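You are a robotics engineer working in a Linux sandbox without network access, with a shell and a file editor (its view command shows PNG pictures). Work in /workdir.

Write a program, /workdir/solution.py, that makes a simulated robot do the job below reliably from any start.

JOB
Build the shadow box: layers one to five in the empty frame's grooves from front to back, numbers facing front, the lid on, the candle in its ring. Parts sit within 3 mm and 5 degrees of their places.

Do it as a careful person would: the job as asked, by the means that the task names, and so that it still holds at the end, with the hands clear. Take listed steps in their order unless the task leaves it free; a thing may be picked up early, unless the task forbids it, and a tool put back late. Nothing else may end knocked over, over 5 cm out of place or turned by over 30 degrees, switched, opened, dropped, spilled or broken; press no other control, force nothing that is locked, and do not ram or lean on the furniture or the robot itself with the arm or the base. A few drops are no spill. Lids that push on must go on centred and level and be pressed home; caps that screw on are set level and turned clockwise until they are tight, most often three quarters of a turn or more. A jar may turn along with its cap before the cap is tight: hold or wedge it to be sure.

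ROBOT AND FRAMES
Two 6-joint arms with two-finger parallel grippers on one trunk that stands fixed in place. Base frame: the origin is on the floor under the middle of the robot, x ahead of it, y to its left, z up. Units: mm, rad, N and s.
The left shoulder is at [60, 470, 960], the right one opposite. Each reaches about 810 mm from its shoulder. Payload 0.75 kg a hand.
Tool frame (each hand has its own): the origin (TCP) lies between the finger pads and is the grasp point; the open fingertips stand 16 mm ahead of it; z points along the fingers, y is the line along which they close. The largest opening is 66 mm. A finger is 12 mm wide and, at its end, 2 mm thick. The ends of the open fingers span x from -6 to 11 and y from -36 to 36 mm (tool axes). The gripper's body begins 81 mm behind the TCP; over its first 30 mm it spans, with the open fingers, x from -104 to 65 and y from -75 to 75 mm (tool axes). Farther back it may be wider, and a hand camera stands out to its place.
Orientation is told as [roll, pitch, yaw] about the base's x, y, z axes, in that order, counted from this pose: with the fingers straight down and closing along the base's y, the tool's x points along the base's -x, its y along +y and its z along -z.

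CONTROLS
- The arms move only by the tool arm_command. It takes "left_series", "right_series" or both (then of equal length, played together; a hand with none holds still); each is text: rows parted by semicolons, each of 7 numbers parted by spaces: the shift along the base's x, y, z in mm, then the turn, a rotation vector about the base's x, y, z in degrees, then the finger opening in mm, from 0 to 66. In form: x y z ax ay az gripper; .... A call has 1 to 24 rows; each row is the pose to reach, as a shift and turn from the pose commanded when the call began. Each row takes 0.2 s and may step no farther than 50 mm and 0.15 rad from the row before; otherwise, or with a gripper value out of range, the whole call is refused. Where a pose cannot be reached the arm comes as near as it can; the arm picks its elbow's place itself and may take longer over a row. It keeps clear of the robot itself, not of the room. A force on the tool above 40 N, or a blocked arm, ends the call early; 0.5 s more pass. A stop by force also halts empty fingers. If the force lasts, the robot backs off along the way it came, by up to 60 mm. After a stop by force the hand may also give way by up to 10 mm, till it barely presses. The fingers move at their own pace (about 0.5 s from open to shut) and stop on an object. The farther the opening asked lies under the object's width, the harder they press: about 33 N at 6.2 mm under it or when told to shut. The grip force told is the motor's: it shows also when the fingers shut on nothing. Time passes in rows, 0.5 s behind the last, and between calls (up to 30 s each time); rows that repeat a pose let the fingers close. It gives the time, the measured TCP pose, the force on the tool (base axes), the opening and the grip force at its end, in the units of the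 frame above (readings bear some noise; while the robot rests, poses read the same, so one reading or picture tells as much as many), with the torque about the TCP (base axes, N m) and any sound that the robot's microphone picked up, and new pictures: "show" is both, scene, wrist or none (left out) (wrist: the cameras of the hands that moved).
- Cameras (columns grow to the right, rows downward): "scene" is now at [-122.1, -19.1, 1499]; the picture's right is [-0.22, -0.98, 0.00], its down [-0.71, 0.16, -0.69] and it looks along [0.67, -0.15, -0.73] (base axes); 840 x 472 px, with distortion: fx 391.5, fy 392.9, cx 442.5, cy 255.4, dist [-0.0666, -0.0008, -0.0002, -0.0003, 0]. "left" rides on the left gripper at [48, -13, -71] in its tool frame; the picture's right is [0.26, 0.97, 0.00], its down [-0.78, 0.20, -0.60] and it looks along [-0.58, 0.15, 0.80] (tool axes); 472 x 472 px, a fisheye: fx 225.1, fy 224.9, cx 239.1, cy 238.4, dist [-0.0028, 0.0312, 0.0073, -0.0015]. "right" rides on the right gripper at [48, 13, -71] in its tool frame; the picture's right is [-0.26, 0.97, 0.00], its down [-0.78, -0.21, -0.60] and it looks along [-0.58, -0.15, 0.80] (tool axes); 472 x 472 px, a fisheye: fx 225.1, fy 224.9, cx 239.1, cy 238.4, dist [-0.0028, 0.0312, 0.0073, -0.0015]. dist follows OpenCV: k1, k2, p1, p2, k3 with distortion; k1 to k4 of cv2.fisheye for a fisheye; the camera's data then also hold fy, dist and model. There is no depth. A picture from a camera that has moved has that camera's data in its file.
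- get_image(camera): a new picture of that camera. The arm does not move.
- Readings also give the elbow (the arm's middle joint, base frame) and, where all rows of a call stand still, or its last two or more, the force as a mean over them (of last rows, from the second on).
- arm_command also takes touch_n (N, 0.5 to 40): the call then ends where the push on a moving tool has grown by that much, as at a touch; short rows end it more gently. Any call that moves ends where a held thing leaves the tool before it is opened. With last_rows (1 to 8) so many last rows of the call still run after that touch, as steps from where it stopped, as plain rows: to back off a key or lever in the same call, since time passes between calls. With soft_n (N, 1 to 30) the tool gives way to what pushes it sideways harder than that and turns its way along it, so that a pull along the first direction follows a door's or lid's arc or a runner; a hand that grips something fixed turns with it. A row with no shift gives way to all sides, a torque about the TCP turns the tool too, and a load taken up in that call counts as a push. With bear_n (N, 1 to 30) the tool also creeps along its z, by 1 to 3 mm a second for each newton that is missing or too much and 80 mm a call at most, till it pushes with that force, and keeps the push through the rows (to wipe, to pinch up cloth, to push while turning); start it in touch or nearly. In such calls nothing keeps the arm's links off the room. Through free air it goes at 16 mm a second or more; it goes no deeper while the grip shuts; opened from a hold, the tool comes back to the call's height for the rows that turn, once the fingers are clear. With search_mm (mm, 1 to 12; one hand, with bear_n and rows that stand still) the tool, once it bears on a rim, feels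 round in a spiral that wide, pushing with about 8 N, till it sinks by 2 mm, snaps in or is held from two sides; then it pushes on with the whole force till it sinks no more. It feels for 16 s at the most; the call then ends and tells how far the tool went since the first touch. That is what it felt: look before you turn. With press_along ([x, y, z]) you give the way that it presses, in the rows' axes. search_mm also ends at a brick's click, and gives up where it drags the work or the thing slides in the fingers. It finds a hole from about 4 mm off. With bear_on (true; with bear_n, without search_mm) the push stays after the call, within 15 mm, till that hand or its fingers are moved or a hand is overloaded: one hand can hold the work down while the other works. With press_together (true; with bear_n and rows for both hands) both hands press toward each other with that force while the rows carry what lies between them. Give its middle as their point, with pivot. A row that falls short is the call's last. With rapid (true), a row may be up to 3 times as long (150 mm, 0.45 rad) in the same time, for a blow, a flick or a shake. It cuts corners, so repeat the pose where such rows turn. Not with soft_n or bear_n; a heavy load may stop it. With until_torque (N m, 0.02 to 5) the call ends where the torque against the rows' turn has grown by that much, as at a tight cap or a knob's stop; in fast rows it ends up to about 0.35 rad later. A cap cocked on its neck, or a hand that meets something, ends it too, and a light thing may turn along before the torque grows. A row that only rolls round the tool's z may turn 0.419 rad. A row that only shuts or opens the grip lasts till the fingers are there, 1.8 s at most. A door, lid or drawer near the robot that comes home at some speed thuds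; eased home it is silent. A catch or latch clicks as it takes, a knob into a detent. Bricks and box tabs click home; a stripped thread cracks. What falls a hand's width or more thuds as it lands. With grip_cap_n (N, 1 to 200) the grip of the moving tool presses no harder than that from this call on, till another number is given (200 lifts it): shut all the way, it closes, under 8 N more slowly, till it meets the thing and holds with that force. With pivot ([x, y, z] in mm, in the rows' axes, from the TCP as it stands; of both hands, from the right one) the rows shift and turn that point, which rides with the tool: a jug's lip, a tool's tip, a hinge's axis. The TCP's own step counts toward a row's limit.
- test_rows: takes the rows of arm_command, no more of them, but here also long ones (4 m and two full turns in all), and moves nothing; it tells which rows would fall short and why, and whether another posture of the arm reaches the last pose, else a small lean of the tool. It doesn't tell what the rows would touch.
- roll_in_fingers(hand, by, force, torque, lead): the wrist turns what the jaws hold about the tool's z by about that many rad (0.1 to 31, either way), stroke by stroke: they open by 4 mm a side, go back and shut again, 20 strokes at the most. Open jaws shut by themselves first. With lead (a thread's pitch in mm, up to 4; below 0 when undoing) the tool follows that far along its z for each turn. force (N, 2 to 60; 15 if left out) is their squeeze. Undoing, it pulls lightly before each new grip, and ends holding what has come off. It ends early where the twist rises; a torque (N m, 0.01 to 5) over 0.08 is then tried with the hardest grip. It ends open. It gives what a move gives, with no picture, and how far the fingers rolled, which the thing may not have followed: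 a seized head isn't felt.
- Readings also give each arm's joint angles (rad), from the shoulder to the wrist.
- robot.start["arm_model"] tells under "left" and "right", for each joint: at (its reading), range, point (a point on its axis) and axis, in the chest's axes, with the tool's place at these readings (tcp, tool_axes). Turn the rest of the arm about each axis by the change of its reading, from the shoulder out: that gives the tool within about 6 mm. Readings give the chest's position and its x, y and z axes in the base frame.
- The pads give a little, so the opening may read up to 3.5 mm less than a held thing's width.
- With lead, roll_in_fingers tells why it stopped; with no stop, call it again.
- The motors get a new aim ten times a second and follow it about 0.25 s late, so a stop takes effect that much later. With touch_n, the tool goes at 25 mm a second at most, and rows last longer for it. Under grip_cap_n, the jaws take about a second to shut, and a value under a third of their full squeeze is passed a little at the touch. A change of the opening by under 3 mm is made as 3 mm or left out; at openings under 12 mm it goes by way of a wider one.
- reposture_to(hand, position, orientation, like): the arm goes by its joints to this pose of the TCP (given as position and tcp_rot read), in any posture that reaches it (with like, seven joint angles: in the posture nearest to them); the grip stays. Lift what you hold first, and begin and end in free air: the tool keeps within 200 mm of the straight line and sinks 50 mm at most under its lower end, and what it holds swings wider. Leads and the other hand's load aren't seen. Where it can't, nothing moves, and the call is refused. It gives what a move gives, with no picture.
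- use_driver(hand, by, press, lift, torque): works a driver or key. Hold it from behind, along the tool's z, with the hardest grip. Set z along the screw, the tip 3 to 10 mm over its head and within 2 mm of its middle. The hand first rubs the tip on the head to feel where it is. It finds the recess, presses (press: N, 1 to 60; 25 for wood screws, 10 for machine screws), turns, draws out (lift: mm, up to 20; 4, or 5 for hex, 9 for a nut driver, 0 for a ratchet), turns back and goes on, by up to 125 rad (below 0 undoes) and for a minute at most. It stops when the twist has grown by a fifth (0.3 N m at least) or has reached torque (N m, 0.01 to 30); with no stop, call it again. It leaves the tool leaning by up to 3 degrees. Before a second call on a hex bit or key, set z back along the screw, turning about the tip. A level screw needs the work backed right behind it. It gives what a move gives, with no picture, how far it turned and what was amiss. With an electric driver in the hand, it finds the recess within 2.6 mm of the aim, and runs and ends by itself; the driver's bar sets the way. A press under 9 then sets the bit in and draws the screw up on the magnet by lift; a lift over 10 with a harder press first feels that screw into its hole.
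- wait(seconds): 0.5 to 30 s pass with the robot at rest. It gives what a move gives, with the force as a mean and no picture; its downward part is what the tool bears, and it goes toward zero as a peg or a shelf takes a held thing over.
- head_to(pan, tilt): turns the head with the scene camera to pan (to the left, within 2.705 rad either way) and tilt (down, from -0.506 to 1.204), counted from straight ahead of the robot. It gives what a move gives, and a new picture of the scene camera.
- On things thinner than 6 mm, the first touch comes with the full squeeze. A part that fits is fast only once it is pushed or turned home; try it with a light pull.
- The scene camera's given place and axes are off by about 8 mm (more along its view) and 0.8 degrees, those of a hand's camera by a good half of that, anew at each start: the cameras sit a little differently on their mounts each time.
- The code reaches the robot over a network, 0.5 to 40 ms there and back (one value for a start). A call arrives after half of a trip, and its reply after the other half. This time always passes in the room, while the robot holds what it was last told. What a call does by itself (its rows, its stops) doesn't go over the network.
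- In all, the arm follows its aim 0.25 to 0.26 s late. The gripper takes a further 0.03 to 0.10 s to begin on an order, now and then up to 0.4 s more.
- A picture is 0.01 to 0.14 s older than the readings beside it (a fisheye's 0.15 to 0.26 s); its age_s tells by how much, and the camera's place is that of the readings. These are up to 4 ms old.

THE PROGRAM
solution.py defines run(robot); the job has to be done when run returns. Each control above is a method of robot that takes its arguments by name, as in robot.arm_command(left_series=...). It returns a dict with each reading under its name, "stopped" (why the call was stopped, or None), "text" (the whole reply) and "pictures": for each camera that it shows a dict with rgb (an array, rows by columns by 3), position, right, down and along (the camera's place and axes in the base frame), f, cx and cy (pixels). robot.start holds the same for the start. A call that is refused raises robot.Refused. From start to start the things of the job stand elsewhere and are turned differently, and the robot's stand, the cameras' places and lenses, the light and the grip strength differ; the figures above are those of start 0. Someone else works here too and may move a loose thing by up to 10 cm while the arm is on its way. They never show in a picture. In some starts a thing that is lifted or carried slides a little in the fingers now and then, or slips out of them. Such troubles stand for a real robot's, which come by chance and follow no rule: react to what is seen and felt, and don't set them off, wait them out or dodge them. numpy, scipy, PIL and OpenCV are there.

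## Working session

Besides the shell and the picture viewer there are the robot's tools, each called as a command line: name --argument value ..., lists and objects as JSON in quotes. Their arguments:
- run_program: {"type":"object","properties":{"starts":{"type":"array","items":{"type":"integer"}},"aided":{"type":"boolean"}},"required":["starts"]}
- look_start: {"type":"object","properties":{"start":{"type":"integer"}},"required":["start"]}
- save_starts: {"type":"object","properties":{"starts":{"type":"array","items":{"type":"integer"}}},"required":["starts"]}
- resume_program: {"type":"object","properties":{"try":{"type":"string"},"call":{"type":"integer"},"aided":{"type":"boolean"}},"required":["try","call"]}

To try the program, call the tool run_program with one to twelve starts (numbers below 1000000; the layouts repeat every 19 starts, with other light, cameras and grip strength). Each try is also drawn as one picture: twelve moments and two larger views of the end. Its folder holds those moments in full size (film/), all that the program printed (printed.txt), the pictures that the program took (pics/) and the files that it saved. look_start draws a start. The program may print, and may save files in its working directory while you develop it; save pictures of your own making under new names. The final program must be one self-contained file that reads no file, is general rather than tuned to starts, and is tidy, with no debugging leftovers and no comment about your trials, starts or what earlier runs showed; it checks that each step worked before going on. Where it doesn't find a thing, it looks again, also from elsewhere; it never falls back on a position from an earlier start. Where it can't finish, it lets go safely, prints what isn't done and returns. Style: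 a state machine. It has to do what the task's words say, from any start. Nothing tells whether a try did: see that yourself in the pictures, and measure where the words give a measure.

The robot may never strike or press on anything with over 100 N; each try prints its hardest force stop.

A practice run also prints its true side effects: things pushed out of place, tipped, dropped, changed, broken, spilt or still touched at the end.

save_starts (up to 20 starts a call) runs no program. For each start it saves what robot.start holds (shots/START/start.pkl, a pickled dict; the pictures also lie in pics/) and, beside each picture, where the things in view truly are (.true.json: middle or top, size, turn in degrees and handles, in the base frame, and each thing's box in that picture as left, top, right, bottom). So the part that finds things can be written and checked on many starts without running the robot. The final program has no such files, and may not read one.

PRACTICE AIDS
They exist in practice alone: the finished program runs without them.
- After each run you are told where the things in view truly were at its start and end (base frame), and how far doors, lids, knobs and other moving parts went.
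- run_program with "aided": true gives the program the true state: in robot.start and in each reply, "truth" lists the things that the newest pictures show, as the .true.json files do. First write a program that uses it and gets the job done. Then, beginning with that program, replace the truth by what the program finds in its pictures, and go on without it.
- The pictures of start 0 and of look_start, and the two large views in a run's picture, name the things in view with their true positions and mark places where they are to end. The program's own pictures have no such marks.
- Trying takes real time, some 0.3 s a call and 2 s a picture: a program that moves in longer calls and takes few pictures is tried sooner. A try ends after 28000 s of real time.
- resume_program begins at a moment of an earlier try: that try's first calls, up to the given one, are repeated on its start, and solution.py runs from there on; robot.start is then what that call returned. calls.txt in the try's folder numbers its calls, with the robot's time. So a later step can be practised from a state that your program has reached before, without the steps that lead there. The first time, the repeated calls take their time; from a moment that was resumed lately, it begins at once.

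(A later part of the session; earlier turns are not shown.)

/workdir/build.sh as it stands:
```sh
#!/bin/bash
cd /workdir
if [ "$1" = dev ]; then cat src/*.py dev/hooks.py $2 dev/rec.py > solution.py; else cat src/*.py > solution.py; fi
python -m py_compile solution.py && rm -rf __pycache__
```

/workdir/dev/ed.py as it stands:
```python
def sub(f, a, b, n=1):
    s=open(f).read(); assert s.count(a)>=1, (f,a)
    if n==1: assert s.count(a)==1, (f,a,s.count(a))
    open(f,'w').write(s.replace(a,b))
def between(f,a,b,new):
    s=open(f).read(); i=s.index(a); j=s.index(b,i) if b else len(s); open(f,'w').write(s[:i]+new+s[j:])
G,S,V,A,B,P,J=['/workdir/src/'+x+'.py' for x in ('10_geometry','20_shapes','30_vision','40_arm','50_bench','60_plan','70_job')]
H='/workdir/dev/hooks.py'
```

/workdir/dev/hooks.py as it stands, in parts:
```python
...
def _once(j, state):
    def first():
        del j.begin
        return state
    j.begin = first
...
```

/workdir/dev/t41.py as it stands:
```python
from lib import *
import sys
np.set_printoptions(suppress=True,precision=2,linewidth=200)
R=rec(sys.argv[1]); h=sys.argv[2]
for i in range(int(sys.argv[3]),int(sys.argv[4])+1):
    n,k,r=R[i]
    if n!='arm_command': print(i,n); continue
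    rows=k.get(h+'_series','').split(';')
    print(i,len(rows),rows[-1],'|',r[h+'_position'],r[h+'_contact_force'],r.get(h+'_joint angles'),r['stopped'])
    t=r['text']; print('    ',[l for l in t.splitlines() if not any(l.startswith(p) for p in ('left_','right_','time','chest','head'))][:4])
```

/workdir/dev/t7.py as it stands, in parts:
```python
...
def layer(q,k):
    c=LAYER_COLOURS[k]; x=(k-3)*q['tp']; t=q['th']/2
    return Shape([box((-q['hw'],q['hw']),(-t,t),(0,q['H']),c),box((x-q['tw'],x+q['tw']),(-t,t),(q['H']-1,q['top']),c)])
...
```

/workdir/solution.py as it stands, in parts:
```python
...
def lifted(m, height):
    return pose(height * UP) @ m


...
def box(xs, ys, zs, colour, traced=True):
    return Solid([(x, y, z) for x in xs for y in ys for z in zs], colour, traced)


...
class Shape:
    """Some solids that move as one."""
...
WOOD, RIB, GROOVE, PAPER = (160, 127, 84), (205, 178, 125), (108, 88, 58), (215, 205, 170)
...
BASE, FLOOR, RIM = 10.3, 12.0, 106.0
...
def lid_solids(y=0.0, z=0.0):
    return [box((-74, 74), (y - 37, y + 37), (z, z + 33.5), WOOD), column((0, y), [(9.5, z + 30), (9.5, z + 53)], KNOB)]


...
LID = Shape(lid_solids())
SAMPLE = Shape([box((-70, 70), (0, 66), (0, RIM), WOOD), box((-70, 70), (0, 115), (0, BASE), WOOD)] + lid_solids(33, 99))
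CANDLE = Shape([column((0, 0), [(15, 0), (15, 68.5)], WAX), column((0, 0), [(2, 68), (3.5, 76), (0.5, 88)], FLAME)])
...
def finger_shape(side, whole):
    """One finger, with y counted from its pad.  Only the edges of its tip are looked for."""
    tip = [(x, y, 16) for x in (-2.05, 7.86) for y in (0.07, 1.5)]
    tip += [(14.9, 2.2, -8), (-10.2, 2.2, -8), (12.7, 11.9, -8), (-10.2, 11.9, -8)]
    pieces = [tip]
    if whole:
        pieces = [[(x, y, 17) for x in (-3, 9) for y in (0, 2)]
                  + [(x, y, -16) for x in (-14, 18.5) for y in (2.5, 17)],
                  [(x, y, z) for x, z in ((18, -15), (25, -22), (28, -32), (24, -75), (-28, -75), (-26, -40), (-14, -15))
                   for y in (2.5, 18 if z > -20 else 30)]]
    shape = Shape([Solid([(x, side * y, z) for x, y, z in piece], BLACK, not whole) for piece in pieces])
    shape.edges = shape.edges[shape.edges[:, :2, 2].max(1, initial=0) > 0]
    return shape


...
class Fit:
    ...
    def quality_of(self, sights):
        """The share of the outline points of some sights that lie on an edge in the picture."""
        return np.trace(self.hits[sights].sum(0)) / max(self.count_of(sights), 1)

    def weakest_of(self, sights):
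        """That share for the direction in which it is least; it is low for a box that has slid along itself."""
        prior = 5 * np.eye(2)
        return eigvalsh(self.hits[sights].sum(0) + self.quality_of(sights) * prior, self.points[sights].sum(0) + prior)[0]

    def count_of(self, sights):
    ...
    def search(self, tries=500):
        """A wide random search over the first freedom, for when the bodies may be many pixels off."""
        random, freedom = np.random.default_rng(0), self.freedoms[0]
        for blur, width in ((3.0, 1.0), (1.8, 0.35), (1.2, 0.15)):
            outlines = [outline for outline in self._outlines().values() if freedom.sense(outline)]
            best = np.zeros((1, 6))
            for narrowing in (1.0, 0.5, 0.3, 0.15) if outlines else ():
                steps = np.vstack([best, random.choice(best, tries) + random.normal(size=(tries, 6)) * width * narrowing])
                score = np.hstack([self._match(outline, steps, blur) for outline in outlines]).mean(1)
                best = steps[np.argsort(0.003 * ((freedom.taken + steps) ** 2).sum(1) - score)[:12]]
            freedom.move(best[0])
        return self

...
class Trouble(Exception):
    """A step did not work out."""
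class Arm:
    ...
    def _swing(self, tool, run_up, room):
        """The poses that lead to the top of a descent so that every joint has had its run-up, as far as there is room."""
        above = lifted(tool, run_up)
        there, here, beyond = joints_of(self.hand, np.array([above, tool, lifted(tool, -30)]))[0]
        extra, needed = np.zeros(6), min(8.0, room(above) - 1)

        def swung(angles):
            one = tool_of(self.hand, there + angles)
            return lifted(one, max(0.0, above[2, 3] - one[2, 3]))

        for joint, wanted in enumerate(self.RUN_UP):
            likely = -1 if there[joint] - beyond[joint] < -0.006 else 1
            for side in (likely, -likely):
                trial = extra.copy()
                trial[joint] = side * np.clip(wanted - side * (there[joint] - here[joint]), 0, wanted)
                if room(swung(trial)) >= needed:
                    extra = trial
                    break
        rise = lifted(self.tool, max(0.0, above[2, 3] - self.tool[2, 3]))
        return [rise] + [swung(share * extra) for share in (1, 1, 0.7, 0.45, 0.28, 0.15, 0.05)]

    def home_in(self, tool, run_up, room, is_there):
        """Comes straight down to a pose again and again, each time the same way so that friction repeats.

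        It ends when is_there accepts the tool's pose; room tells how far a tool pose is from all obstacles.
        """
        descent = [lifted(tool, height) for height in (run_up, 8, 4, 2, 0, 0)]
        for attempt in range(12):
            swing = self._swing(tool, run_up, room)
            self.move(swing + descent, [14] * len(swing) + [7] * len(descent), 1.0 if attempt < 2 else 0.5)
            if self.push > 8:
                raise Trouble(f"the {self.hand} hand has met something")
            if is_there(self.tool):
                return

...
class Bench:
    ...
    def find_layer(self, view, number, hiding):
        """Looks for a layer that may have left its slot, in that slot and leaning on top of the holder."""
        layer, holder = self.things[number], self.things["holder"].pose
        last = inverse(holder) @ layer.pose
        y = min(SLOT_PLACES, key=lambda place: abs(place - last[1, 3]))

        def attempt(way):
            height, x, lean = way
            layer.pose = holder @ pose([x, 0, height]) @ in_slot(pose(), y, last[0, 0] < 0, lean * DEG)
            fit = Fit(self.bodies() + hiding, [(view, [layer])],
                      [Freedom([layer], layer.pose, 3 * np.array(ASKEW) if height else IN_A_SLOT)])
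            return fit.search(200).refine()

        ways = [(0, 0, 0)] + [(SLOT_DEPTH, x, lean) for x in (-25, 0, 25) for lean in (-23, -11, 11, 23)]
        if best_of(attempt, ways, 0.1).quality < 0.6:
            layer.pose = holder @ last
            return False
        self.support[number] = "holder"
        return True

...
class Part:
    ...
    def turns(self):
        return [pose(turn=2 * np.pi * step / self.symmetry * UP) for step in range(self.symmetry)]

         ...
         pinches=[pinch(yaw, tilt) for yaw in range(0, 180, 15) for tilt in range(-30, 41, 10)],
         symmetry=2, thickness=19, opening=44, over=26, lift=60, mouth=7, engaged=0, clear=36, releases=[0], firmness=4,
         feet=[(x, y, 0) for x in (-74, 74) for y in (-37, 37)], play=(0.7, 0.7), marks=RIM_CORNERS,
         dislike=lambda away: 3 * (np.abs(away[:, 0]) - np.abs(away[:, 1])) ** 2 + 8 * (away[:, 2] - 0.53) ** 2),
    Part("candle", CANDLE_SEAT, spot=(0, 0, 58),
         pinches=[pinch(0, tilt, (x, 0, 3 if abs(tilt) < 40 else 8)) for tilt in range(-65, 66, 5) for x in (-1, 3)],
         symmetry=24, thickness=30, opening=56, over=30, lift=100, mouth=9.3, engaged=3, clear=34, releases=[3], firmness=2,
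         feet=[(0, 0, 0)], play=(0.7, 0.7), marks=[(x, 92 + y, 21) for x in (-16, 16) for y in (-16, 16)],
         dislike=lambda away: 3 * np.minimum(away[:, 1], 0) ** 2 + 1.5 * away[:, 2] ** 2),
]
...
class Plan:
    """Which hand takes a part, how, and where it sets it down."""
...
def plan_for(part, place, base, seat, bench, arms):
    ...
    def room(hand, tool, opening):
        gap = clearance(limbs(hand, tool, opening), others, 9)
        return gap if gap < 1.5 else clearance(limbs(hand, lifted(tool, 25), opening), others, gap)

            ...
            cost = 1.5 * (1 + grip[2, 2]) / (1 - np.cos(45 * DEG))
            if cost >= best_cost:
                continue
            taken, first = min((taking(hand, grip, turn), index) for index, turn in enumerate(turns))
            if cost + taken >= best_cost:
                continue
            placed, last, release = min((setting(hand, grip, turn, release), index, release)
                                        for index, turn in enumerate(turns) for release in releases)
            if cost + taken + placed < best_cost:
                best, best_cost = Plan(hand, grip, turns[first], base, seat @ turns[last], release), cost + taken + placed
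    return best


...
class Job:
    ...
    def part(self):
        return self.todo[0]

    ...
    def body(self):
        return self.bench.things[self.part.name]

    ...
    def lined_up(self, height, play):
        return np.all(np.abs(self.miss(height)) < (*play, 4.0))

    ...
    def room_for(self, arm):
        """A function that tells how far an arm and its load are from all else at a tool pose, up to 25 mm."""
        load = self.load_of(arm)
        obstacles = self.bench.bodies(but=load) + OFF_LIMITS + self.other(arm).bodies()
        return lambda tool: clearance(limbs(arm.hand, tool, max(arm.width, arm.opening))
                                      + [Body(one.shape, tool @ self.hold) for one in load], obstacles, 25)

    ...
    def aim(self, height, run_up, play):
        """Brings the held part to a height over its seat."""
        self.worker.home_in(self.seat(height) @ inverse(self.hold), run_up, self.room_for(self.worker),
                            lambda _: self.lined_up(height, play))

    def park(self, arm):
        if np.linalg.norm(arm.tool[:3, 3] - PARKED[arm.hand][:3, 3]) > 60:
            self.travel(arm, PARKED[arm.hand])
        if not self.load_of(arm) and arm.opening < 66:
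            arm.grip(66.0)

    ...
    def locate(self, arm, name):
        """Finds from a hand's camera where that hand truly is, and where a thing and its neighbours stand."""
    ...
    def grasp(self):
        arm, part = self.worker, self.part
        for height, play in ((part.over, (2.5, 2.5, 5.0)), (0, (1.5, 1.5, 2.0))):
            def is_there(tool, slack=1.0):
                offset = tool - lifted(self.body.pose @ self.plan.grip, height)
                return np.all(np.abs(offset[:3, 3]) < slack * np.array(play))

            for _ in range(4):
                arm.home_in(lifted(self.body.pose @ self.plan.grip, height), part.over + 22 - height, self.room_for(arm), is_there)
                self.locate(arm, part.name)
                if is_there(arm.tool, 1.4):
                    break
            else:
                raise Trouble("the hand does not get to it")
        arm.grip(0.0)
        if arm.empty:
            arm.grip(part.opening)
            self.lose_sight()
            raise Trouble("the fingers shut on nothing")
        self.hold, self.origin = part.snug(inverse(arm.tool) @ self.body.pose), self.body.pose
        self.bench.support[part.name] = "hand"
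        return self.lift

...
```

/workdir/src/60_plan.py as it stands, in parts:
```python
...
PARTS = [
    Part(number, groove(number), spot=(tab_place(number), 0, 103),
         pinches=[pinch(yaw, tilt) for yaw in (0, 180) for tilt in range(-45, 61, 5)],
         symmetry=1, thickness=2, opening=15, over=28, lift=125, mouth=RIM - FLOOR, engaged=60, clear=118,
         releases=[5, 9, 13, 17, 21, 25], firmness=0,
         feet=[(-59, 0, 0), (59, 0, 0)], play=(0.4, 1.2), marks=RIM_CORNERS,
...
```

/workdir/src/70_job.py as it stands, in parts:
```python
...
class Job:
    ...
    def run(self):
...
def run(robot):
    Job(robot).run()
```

```bash
cd /workdir && cp -r src src_022 && cd dev && python - <<'E'
from ed import *
sub(S,'''SAMPLE = Shape([box((-70, 70), (0, 66), (0, RIM), WOOD), box((-70, 70), (0, 115), (0, BASE), WOOD)] + lid_solids(33, 99))''',
'''SAMPLE = Shape([box((-70, 70), (0, 66), (0, RIM), WOOD), box((-70, 70), (0, 115), (0, BASE), WOOD),
                *lid_solids(33, 99)])''')
sub(S,'''    tip = [(x, y, 16) for x in (-2.05, 7.86) for y in (0.07, 1.5)]
    tip += [(14.9, 2.2, -8), (-10.2, 2.2, -8), (12.7, 11.9, -8), (-10.2, 11.9, -8)]
    pieces = [tip]
    if whole:
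        pieces = [[(x, y, 17) for x in (-3, 9) for y in (0, 2)]
                  + [(x, y, -16) for x in (-14, 18.5) for y in (2.5, 17)],
                  [(x, y, z) for x, z in ((18, -15), (25, -22), (28, -32), (24, -75), (-28, -75), (-26, -40), (-14, -15))
                   for y in (2.5, 18 if z > -20 else 30)]]
''','''    if whole:
        profile = (18, -15), (25, -22), (28, -32), (24, -75), (-28, -75), (-26, -40), (-14, -15)
        pieces = [[(x, y, 17) for x in (-3, 9) for y in (0, 2)]
                  + [(x, y, -16) for x in (-14, 18.5) for y in (2.5, 17)],
                  [(x, y, z) for x, z in profile for y in (2.5, 18 if z > -20 else 30)]]
    else:
        pieces = [[(x, y, 16) for x in (-2.05, 7.86) for y in (0.07, 1.5)]
                  + [(14.9, 2.2, -8), (-10.2, 2.2, -8), (12.7, 11.9, -8), (-10.2, 11.9, -8)]]
''')
sub(S,'''"""One finger, with y counted from its pad.  Only the edges of its tip are looked for."""''','''"""One finger with y counted from its pad: whole and roomy, or only its tip, to be looked for in pictures."""''')
sub(V,'''        prior = 5 * np.eye(2)
        return eigvalsh(self.hits[sights].sum(0) + self.quality_of(sights) * prior, self.points[sights].sum(0) + prior)[0]
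''','''        hits, points, prior = self.hits[sights].sum(0), self.points[sights].sum(0), 5 * np.eye(2)
        return eigvalsh(hits + self.quality_of(sights) * prior, points + prior)[0]
''')
sub(V,'''                steps = np.vstack([best, random.choice(best, tries) + random.normal(size=(tries, 6)) * width * narrowing])
''','''                guesses = random.choice(best, tries) + random.normal(size=(tries, 6)) * width * narrowing
                steps = np.vstack([best, guesses])
''')
sub(A,'''"""The poses that lead to the top of a descent so that every joint has had its run-up, as far as there is room."""''','''"""Poses that lead to the top of a descent so that every joint has had its run-up, as far as there is room."""''')
sub(P,'''         symmetry=24, thickness=30, opening=56, over=30, lift=100, mouth=9.3, engaged=3, clear=34, releases=[3], firmness=2,
''','''         symmetry=24, thickness=30, opening=56, over=30, lift=100, mouth=9.3, engaged=3, clear=34,
         releases=[3], firmness=2,
''')
sub(P,'''         symmetry=2, thickness=19, opening=44, over=26, lift=60, mouth=7, engaged=0, clear=36, releases=[0], firmness=4,
''','''         symmetry=2, thickness=19, opening=44, over=26, lift=60, mouth=7, engaged=0, clear=36,
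         releases=[0], firmness=4,
''')
sub(P,'''            if cost + taken + placed < best_cost:
                best, best_cost = Plan(hand, grip, turns[first], base, seat @ turns[last], release), cost + taken + placed
''','''            cost += taken + placed
            if cost < best_cost:
                best, best_cost = Plan(hand, grip, turns[first], base, seat @ turns[last], release), cost
''')
sub(J,'''            def is_there(tool, slack=1.0):
                offset = tool - lifted(self.body.pose @ self.plan.grip, height)
                return np.all(np.abs(offset[:3, 3]) < slack * np.array(play))

            for _ in range(4):
                arm.home_in(lifted(self.body.pose @ self.plan.grip, height), part.over + 22 - height, self.room_for(arm), is_there)
                self.locate(arm, part.name)
                if is_there(arm.tool, 1.4):
                    break
            else:
                raise Trouble("the hand does not get to it")
''','''            self.close_in(height, np.array(play))
''')
sub(J,'''    def park(self, arm):
''','''    def close_in(self, height, play):
        """Brings the open fingers to a height over their grip on the part, and looks whether they are there."""
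        arm = self.worker

        def goal():
            return lifted(self.body.pose @ self.plan.grip, height)

        def is_there(slack=1.0):
            return np.all(np.abs((arm.tool - goal())[:3, 3]) < slack * play)

        for _ in range(4):
            arm.home_in(goal(), self.part.over + 22 - height, self.room_for(arm), is_there)
            self.locate(arm, self.part.name)
            if is_there(1.4):
                return
        raise Trouble("the hand does not get to it")

    def park(self, arm):
''')
sub(J,'''        for height, play in ((part.over, (2.5, 2.5, 5.0)), (0, (1.5, 1.5, 2.0))):
            self.close_in(height, np.array(play))
''','''        self.close_in(part.over, np.array([2.5, 2.5, 5.0]))
        self.close_in(0, np.array([1.5, 1.5, 2.0]))
''')
sub(J,'''lambda _: self.lined_up(height, play))''','''lambda: self.lined_up(height, play))''')
sub(A,'''            if is_there(self.tool):''','''            if is_there():''')
sub(A,'''It ends when is_there accepts the tool's pose; room tells''','''It ends when is_there says so; room tells''')
sub(B,'''.quality < 0.6:
            layer.pose = holder @ last''','''.quality < 0.7:
            layer.pose = holder @ last''')
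E
cd .. && awk 'length>120 {print FILENAME": "FNR": "length}' src/*.py; ./build.sh && python -m pyflakes solution.py 2>&1 | head
cd dev && (OMP_NUM_THREADS=1 timeout 570 python dry.py 0 1 2 3 4 5 6 7 8 > /tmp/dry_a.txt 2>&1 & OMP_NUM_THREADS=1 timeout 570 python dry.py 9 10 11 12 13 14 15 16 17 18 > /tmp/dry_b.txt 2>&1; wait); cat /tmp/dry_a.txt /tmp/dry_b.txt | cut -c1-260
```

```text
python3.13: No module named pyflakes
0 yaw -64 ok 15s rows 2242 1:l40/9(0s) [az15 el46 d200] 2:l45/21(0s) [az25 el58 d206] 3:r-30/5(0s) [az-36 el34 d206] 4:r45/17(0s) [az-25 el43 d211] 5:r-25/5(0s) [az-24 el42 d215] lid:r-0/0(0s) [az-136 el33 d243] candle:r10/3(4s) [az-136 el44 d246]
1 yaw -90 ok 16s rows 2065 1:l15/9(0s) [az171 el23 d214] 2:l-15/13(0s) [az170 el24 d209] 3:l-25/21(1s) [az160 el25 d204] 4:l-30/17(1s) [az159 el35 d201] 5:r-20/5(1s) [az-0 el42 d216] lid:r-0/0(0s) [az-130 el33 d243] candle:r15/3(2s) [az-130 el33 d295]
2 yaw -173 ok 18s rows 2060 1:l-0/9(0s) [az-168 el23 d214] 2:l-15/5(1s) [az-167 el24 d209] 3:l-15/5(1s) [az-177 el24 d243] 4:l-15/5(1s) [az-167 el35 d201] 5:l-15/5(1s) [az-177 el36 d196] lid:l20/0(1s) [az-137 el33 d203] candle:r-20/3(3s) [az93 el43 d296]
3 yaw 133 ok 15s rows 2426 1:r-35/9(0s) [az7 el25 d234] 2:r-40/5(0s) [az7 el25 d239] 3:r-20/5(0s) [az-3 el24 d245] 4:r-30/5(0s) [az16 el33 d211] 5:r-15/5(1s) [az7 el33 d216] lid:r-0/0(0s) [az27 el33 d203] candle:r15/3(3s) [az97 el43 d296]
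4 yaw 99 ok 19s rows 2452 1:l-30/9(0s) [az-179 el23 d254] 2:l-15/5(0s) [az-179 el24 d249] 3:l-15/5(1s) [az-179 el24 d243] 4:l-10/5(1s) [az-179 el25 d238] 5:l-15/5(1s) [az-168 el36 d196] lid:r-20/0(1s) [az61 el33 d203] candle:r-20/3(3s) [az101 el34 d245]
5 yaw 164 ok 18s rows 2096 1:l-15/9(0s) [az176 el33 d255] 2:l-15/5(0s) [az176 el33 d250] 3:l-15/5(1s) [az-174 el44 d247] 4:l-15/5(1s) [az-163 el35 d201] 5:l-15/5(1s) [az-163 el36 d196] lid:r20/0(1s) [az-34 el33 d203] candle:r15/3(3s) [az96 el43 d296]
6 yaw -89 ok 16s rows 2338 1:l-35/9(0s) [az-12 el46 d199] 2:l-35/17(0s) [az169 el43 d211] 3:r-20/5(1s) [az-11 el34 d246] 4:r-25/5(1s) [az-11 el43 d211] 5:r-15/5(1s) [az-10 el42 d216] lid:r-10/0(0s) [az-41 el43 d204] candle:r15/3(3s) [az-131 el33 d295]
7 yaw -90 ok 16s rows 2416 1:l-35/9(0s) [az-11 el46 d199] 2:l-35/17(0s) [az0 el45 d203] 3:r-25/5(1s) [az-10 el34 d246] 4:r40/5(0s) [az-10 el43 d211] 5:r-20/5(0s) [az0 el42 d216] lid:r-0/0(0s) [az-40 el33 d243] candle:r15/3(4s) [az-110 el34 d245]
8 yaw -89 ok 28s rows 2264 1:l-0/9(0s) [az20 el45 d240] 2:l-5/9(1s) [az-1 el35 d241] 3:l-5/9(1s) [az-1 el44 d247] 4:l5/9(1s) [az18 el43 d211] 5:l10/13(1s) [az-1 el33 d256] lid:r20/0(1s) [az-131 el24 d202] candle:l20/3(5s) [az109 el24 d293]
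9 yaw -90 ok 29s rows 2345 1:l-5/9(0s) [az11 el45 d289] 2:l-15/5(1s) [az10 el25 d239] 3:l-15/5(0s) [az20 el44 d247] 4:l-15/5(1s) [az10 el33 d251] 5:l-10/5(1s) [az9 el33 d255] lid:l10/0(1s) [az40 el33 d243] candle:l15/3(4s) [az140 el33 d295]
10 yaw -89 ok 18s rows 2361 1:l-15/9(0s) [az10 el46 d199] 2:l-20/13(1s) [az-1 el25 d239] 3:l-30/17(1s) [az19 el44 d207] 4:l-35/17(0s) [az-1 el33 d251] 5:r-25/5(1s) [az-10 el42 d216] lid:r-0/0(0s) [az-131 el33 d243] candle:r15/3(5s) [az-131 el33 d295]
11 yaw -91 ok 22s rows 2166 1:l5/9(0s) [az12 el25 d234] 2:l15/13(1s) [az152 el34 d209] 3:l-15/13(1s) [az161 el35 d205] 4:l-20/13(1s) [az20 el43 d211] 5:r-25/5(1s) [az-8 el42 d216] lid:r-0/0(0s) [az-119 el33 d203] candle:r15/3(4s) [az-139 el33 d295]
12 yaw -89 ok 19s rows 2200 1:l10/9(0s) [az160 el33 d214] 2:l15/13(1s) [az9 el25 d239] 3:l-15/13(1s) [az159 el34 d205] 4:l-20/13(1s) [az-1 el33 d251] 5:r-25/5(1s) [az-10 el42 d216] lid:r-0/0(0s) [az-131 el33 d243] candle:r15/3(3s) [az-131 el33 d295]
13 yaw -89 ok 16s rows 2446 1:l-30/9(0s) [az-1 el36 d197] 2:l-35/17(0s) [az-1 el45 d203] 3:r-25/5(1s) [az-11 el34 d246] 4:r40/5(0s) [az-11 el43 d211] 5:r-25/5(0s) [az-1 el42 d216] lid:r-0/0(0s) [az-41 el33 d243] candle:r10/3(4s) [az-111 el34 d245]
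14 yaw 148 ok 17s rows 2143 1:l-20/9(0s) [az-169 el42 d215] 2:l-15/5(0s) [az-178 el33 d250] 3:l-15/5(0s) [az-158 el44 d207] 4:l-15/5(0s) [az-147 el35 d201] 5:l-15/5(1s) [az-178 el47 d199] lid:r20/0(1s) [az42 el33 d203] candle:r15/3(3s) [az92 el43 d296]
15 yaw 136 ok 19s rows 2361 1:l20/9(0s) [az-176 el33 d255] 2:l20/5(0s) [az-176 el33 d250] 3:l20/5(0s) [az-176 el34 d245] 4:l15/5(1s) [az174 el45 d242] 5:l15/5(1s) [az-154 el46 d199] lid:r20/0(1s) [az44 el33 d203] candle:r15/3(2s) [az94 el43 d296]
16 yaw -90 ok 39s rows 2575 1:l-0/9(0s) [az0 el25 d234] 2:l5/9(1s) [az0 el25 d239] 3:l15/13(1s) [az20 el44 d207] 4:l-15/13(1s) [az19 el43 d211] 5:l-20/13(1s) [az-0 el23 d255] lid:r20/0(1s) [az-120 el33 d203] candle:r5/0(13s) candle:l45/3(6s) [az90 el56 d247]
17 yaw 94 ok 19s rows 2520 1:l-30/9(0s) [az176 el23 d254] 2:l-20/5(0s) [az176 el24 d249] 3:l-20/5(0s) [az176 el24 d243] 4:l-15/5(0s) [az176 el25 d238] 5:l-15/5(1s) [az-173 el46 d199] lid:r10/0(1s) [az46 el33 d243] candle:r15/3(2s) [az96 el34 d245]
18 yaw -171 ok 16s rows 2498 1:r-40/9(0s) [az-10 el46 d239] 2:r-35/5(0s) [az-9 el45 d243] 3:r-25/5(0s) [az1 el44 d247] 4:r-30/5(0s) [az-18 el24 d209] 5:r20/5(1s) [az1 el23 d215] lid:r-10/0(0s) [az-29 el33 d203] candle:r15/3(3s) [az-59 el33 d295]
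```

```bash
cd /workdir && for s in 101 102 103 105 107 108; do echo == $s; grep -E "DROP|Trouble|Not done|END" runs/022_start$s/printed.txt | cut -c1-170; done; grep -E "^\[|find candle" runs/022_start108/log.txt | head -40 | cut -c1-120
```

```text
== 101
DROP candle 51 [([404.0, -294.0, 793.0], 0)]
DROP 5 58 [([307.0, 52.0, 813.0], 4)]
END 149 calls
== 102
DROP candle 54 [([455.0, -273.0, 793.0], 0)]
DROP 5 44 [([361.0, 75.0, 813.0], 5)]
END 152 calls
== 103
DROP candle 41 [([360.0, -93.0, 793.0], 0)]
DROP 2 54 [([415.0, 251.0, 759.0], 107)]
Trouble with layer 2: it does not stand in the holder
Trouble with layer 2: it does not stand in the holder
Trouble with layer 2: it does not stand in the holder
Trouble with layer 2: it does not stand in the holder
Trouble with layer 2: it does not stand in the holder
Trouble with layer 2: it does not stand in the holder
Trouble with layer 2: no grip reaches both places
Trouble with layer 2: no grip reaches both places
Trouble with layer 2: no grip reaches both places
Not done: layer 2, the candle
END 88 calls
== 105
DROP candle 51 [([411.0, -216.0, 793.0], 0)]
DROP 4 47 [([380.0, 129.0, 813.0], 4)]
END 135 calls
== 107
DROP candle 58 [([359.0, -195.0, 793.0], 0)]
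DROP 1 48 [([317.0, 151.0, 818.0], 23)]
Trouble with layer 1: the fingers shut on nothing
END 160 calls
== 108
DROP candle 53 [([509.0, -275.0, 764.0], 90)]
DROP 2 48 [([507.0, 93.0, 758.0], 108)]
Trouble with layer 2: it does not stand in the holder
Trouble with layer 2: it does not stand in the holder
Trouble with layer 2: it does not stand in the holder
Trouble with layer 2: it does not stand in the holder
Trouble with layer 2: it does not stand in the holder
Trouble with layer 2: it does not stand in the holder
Trouble with layer 2: it does not stand in the holder
Trouble with layer 2: it does not stand in the holder
Trouble with layer 2: it does not stand in the holder
Not done: layer 2, the candle
END 109 calls
[0 0s] begin 1
[4 0s] survey 1
   find candle True [ 466.2 -248.4  793. ] -101
[5 7s] inspect_holder 1
[9 10s] choose candle
[12 13s] reach candle
[14 14s] grasp candle
[26 16s] choose 2
[26 16s] reach 2
[29 17s] grasp 2
[42 19s] begin 2
[42 19s] survey 2
   find candle True [ 521.6 -270.2  764. ] 69
[43 22s] inspect_holder 2
[47 24s] back_off 2
[50 24s] begin 2
[50 24s] survey 2
   find candle True [ 521.7 -270.7  764. ] 68
[51 27s] inspect_holder 2
[55 29s] back_off 2
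[58 30s] begin 2
[58 30s] survey 2
   find candle True [ 521.9 -270.8  764. ] 68
[59 32s] inspect_holder 2
[62 34s] back_off 2
[65 35s] begin 2
[65 35s] survey 2
   find candle True [ 522.1 -269.8  764. ] 70
[66 37s] inspect_holder 2
[70 39s] back_off 2
[73 39s] begin 2
[73 39s] survey 2
   find candle True [ 521.6 -270.   764. ] 70
[74 41s] inspect_holder 2
[78 43s] back_off 2
[81 43s] begin 2
[81 43s] survey 2
   find candle True [ 521.4 -269.9  764. ] 70
[82 45s] inspect_holder 2
[85 47s] back_off 2
```

```bash
cd /workdir && cat > dev/x_lying.py <<'E'

RESUME = ('022_start108', 43)
def experiment(j):
    j.todo = [p for p in PARTS if p.name == 'candle']; j.inspected = True
    _once(j, j.choose); j.run()
E
./build.sh dev dev/x_lying.py && sed -n 40,46p runs/022_start108/calls.txt | cut -c1-150
```

```text
40 120.3 s arm_command
41 121.7 s arm_command
42 122.7 s head_to
43 123.7 s head_to
44 131.5 s arm_command
45 136.9 s arm_command
46 138.0 s arm_command
```

resume_program --try "022_start108" --call 43

```text
start 108: the program ran to its end; ended at 222 s after 37 calls; force stops 0; side effects: none; picture: runs/023_start108/film.png
truly, at the start (base frame, mm): empty shadow frame middle [385.0, -94.0, 802.0], turned -89.0 degrees; green scene layer middle [392.0, 91.0, 813.0], turned -89.0 degrees; red scene layer middle [452.0, 92.0, 813.0], turned -89.0 degrees; teal scene layer middle [332.0, 90.0, 813.0], turned -89.0 degrees; purple scene layer middle [422.0, 91.0, 813.0], turned -89.0 degrees; blue scene layer middle [357.0, 90.0, 813.0], turned -89.0 degrees; shadow frame lid middle [355.0, -272.0, 775.0], turned -89.0 degrees; battery candle middle [455.0, -253.0, 793.0], turned -179.0 degrees; slotted layer holder middle [389.0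, 91.0, 760.0], turned -89.0 degrees; card scrap middle [580.0, 150.0, 741.0], turned -170.0 degrees; teal project mat middle [393.0, -134.0, 744.0], turned -89.0 degrees; glued sample scene middle [439.0, -445.0, 825.0], turned -89.0 degrees; card blank middle [610.0, 310.0, 741.0], turned -91.0 degrees; card blank middle [620.0, -50.0, 741.0], turned -86.0 degrees; ink cube middle [690.0, 170.0, 755.0], turned -100.0 degrees
truly, at the end (base frame, mm): empty shadow frame middle [385.0, -94.0, 802.0], turned -89.0 degrees; green scene layer middle [392.0, 91.0, 813.0], turned -89.0 degrees; red scene layer middle [507.0, 93.0, 758.0], turned -91.0 degrees; teal scene layer middle [332.0, 90.0, 813.0], turned -89.0 degrees; purple scene layer middle [422.0, 91.0, 813.0], turned -89.0 degrees; blue scene layer middle [357.0, 90.0, 813.0], turned -89.0 degrees; shadow frame lid middle [355.0, -272.0, 775.0], turned -89.0 degrees; battery candle middle [419.0, -93.0, 805.0], turned -21.0 degrees; glued sample scene middle [439.0, -445.0, 825.0], turned -89.0 degrees
truly, parts that move: dies drawer slides from 0 (shut) to 304 (open) mm: 0 at the start, 0 to 0 on the way, 0 at the end
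END 81 calls
```

View /workdir/runs/023_start108/film.png

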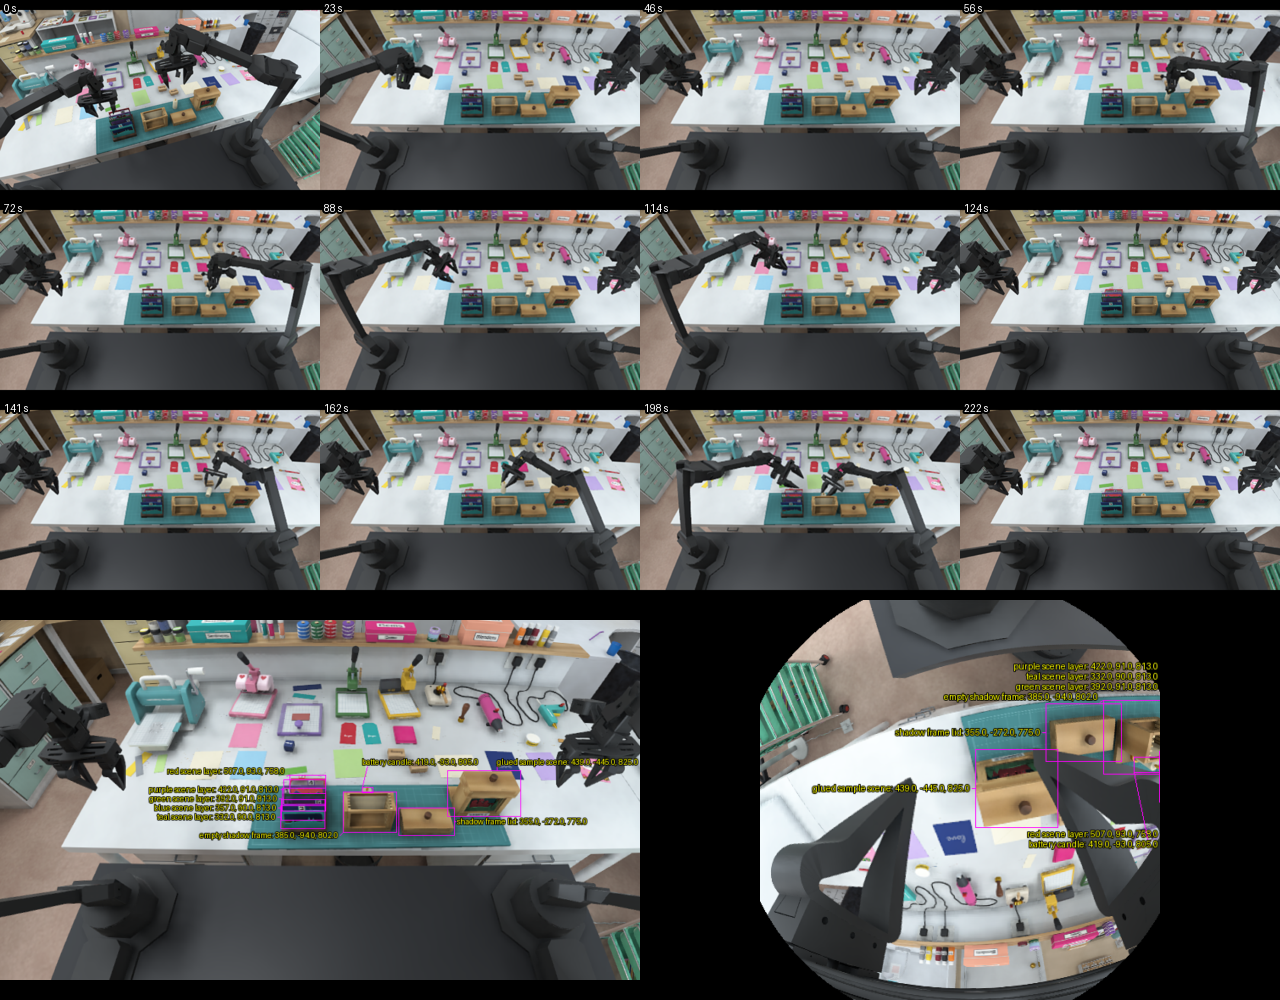

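```bash
cd /workdir && cut -c1-170 runs/023_start108/log.txt
```

```text
[43 0s] choose candle
   plan right tilt 60 release 3
[43 1s] reach candle
   reg sample 0.77 frame 0.83 lid 0.94 candle 0.58 cam [-0.2 -0.1  0.   0.8  0.2 -0.8]
   [46] tool-grip [-4.7 -3.  71.2] [1.  0.1 0.3]
[46 2s] grasp candle
      settle x2 right [-1.3 -0.3 -1.4] Fz 1.0
   reg sample 0.61 lid 0.94 candle 0.88 cam [-0.2  0.1 -0.   0.3 -0.3 -0.9]
   [49] tool-grip [-1.3  0.3 29.4] [ 0.6 -0.  -0.3]
      settle x1 right [-1.2 -0.1 -0.7] Fz 1.4
   reg sample 0.82 lid 0.99 candle 0.87 cam [ 0.4  0.1  0.2 -0.   1.2 -0.1]
   [51] tool-grip [-1.1 -0.3 -0.5] [-0.3  0.7 -0.2]
   grip right 0.0 -> 28.7
[52 3s] lift candle
[53 3s] carry candle
[55 3s] post_watcher candle
   reg mat 0.89 frame 0.87 lid 0.97 holder 0.88 cam [ 0.  -0.2  0.1  1.3  0.2  0.6]
   [59] watch q [93, 82, 96, 84] n [384, 364, 64, 124] feet [ 0.3 26.5 68.7] rot [ 1.8 -0.9  1.3] hold [-0.3 -0.2 -1.7] [-0.1 -0.1  0.4]
[59 7s] align candle
      settle x2 right [0.7 0.4 1. ] Fz -0.2
   [63] watch q [91, 76, 95, 86] n [353, 309, 49, 109] feet [-1.5  1.8 34.7] rot [-0.5 -0.  -0.4] hold [-0.3 -0.3 -1.4] [-0.2 -0.2  0.1]
      settle x3 right [-0.3  0.5 -0.2] Fz 2.1
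   [68] watch q [92, 77, 97, 82] n [348, 286, 39, 132] feet [ 0.3  0.6 14.5] rot [0.2 0.8 0.3] hold [-0.8 -0.3 -1.7] [-0.4  0.5  0. ]
[68 11s] insert candle
   [72] watch q [92, 72, 96, 78] n [345, 336, 29, 100] feet [-0.1  0.3  0.7] rot [0.3 0.5 0.7] hold [-1.1 -0.4 -1.5] [-0.7  1.1 -0.1]
   inserted to 0.7 [-0.1  0.3  0.7] Fz 2.7 release
[72 12s] release candle
   grip right 40.0 -> 40.3
[74 12s] check candle
   reg mat 0.85 frame 0.86 lid 0.99 holder 0.87 cam [ 0.2  0.  -0.1 -0.4  0.4  0. ]
   reg mat 0.87 frame 0.83 holder 0.75 cam [ 0.4  0.7 -0.6  0.6  0.5  0.3]
   sits True ev 108 q 0.97 n 112 [-0.3  0.4  0.5]
   grip right 66.0 -> 66.1
[80 15s] survey 
END 81 calls
```

```bash
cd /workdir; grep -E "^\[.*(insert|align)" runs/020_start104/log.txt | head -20
C=$(grep -E "^\[.*insert 2" runs/020_start104/log.txt | head -1 | sed 's/^\[\([0-9]*\).*/\1/'); echo $C
cat > dev/x_giveup.py <<E

RESUME = ('020_start104', $C)
def experiment(j):
    _once(j, j.give_up); j.run()
E
./build.sh dev dev/x_giveup.py
```

```text
[26 21s] align 1
[47 27s] insert 1
[87 41s] align 2
[95 44s] insert 2
[135 59s] align 3
[145 62s] insert 3
[185 74s] align 4
[196 77s] insert 4
[235 88s] align 5
[250 93s] insert 5
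[290 104s] align lid
[302 108s] insert lid
[333 126s] align candle
[341 130s] insert candle
95
```

resume_program --try "020_start104" --call 95

```text
start 104: the program ran to its end; ended at 342 s after 25 calls; force stops 0; side effects: none; picture: runs/024_start104/film.png
truly, at the start (base frame, mm): empty shadow frame middle [292.0, 136.0, 802.0], turned -90.0 degrees; green scene layer middle [301.0, 322.0, 813.0], turned -90.0 degrees; red scene layer middle [361.0, 322.0, 813.0], turned -90.0 degrees; teal scene layer middle [241.0, 321.0, 813.0], turned -90.0 degrees; purple scene layer middle [331.0, 322.0, 813.0], turned -90.0 degrees; blue scene layer middle [265.0, 321.0, 813.0], turned -90.0 degrees; shadow frame lid middle [261.0, -41.0, 775.0], turned -90.0 degrees; battery candle middle [361.0, -23.0, 793.0], turned -180.0 degrees; teal project mat middle [300.0, 97.0, 744.0], turned -90.0 degrees; glued sample scene middle [343.0, -215.0, 825.0], turned -90.0 degrees; slotted layer holder middle [298.0, 322.0, 760.0], turned -90.0 degrees; card blank middle [510.0, 460.0, 741.0], turned -91.0 degrees; card scrap middle [480.0, 300.0, 741.0], turned -170.0 degrees; card blank middle [520.0, 100.0, 741.0], turned -86.0 degrees; rubber stamp middle [490.0, -140.0, 753.0], turned -84.0 degrees; rubber stamp middle [550.0, -70.0, 753.0], turned -90.0 degrees
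truly, at the end (base frame, mm): empty shadow frame middle [292.0, 137.0, 802.0], turned -90.0 degrees; green scene layer middle [248.0, 137.0, 817.0], turned -90.0 degrees; red scene layer middle [362.0, 324.0, 820.0], turned -90.0 degrees; teal scene layer middle [241.0, 321.0, 813.0], turned -90.0 degrees; purple scene layer middle [331.0, 322.0, 813.0], turned -90.0 degrees; blue scene layer middle [265.0, 321.0, 813.0], turned -90.0 degrees; shadow frame lid middle [261.0, -41.0, 775.0], turned -90.0 degrees; battery candle middle [361.0, -23.0, 793.0], turned -180.0 degrees; slotted layer holder middle [298.0, 322.0, 760.0], turned -90.0 degrees; glued sample scene middle [343.0, -215.0, 825.0], turned -90.0 degrees; card blank middle [510.0, 460.0, 741.0], turned -91.0 degrees; powdered card middle [520.0, -470.0, 741.0], turned -92.0 degrees; card blank middle [510.0, 620.0, 741.0], turned -88.0 degrees; card scrap middle [480.0, 300.0, 741.0], turned -170.0 degrees; card base middle [520.0, -640.0, 741.0], turned -87.0 degrees; envelope middle [510.0, -290.0, 741.0], turned -88.0 degrees
Not done: layer 2, layer 3, layer 4, layer 5, the lid, the candle
END 121 calls
```

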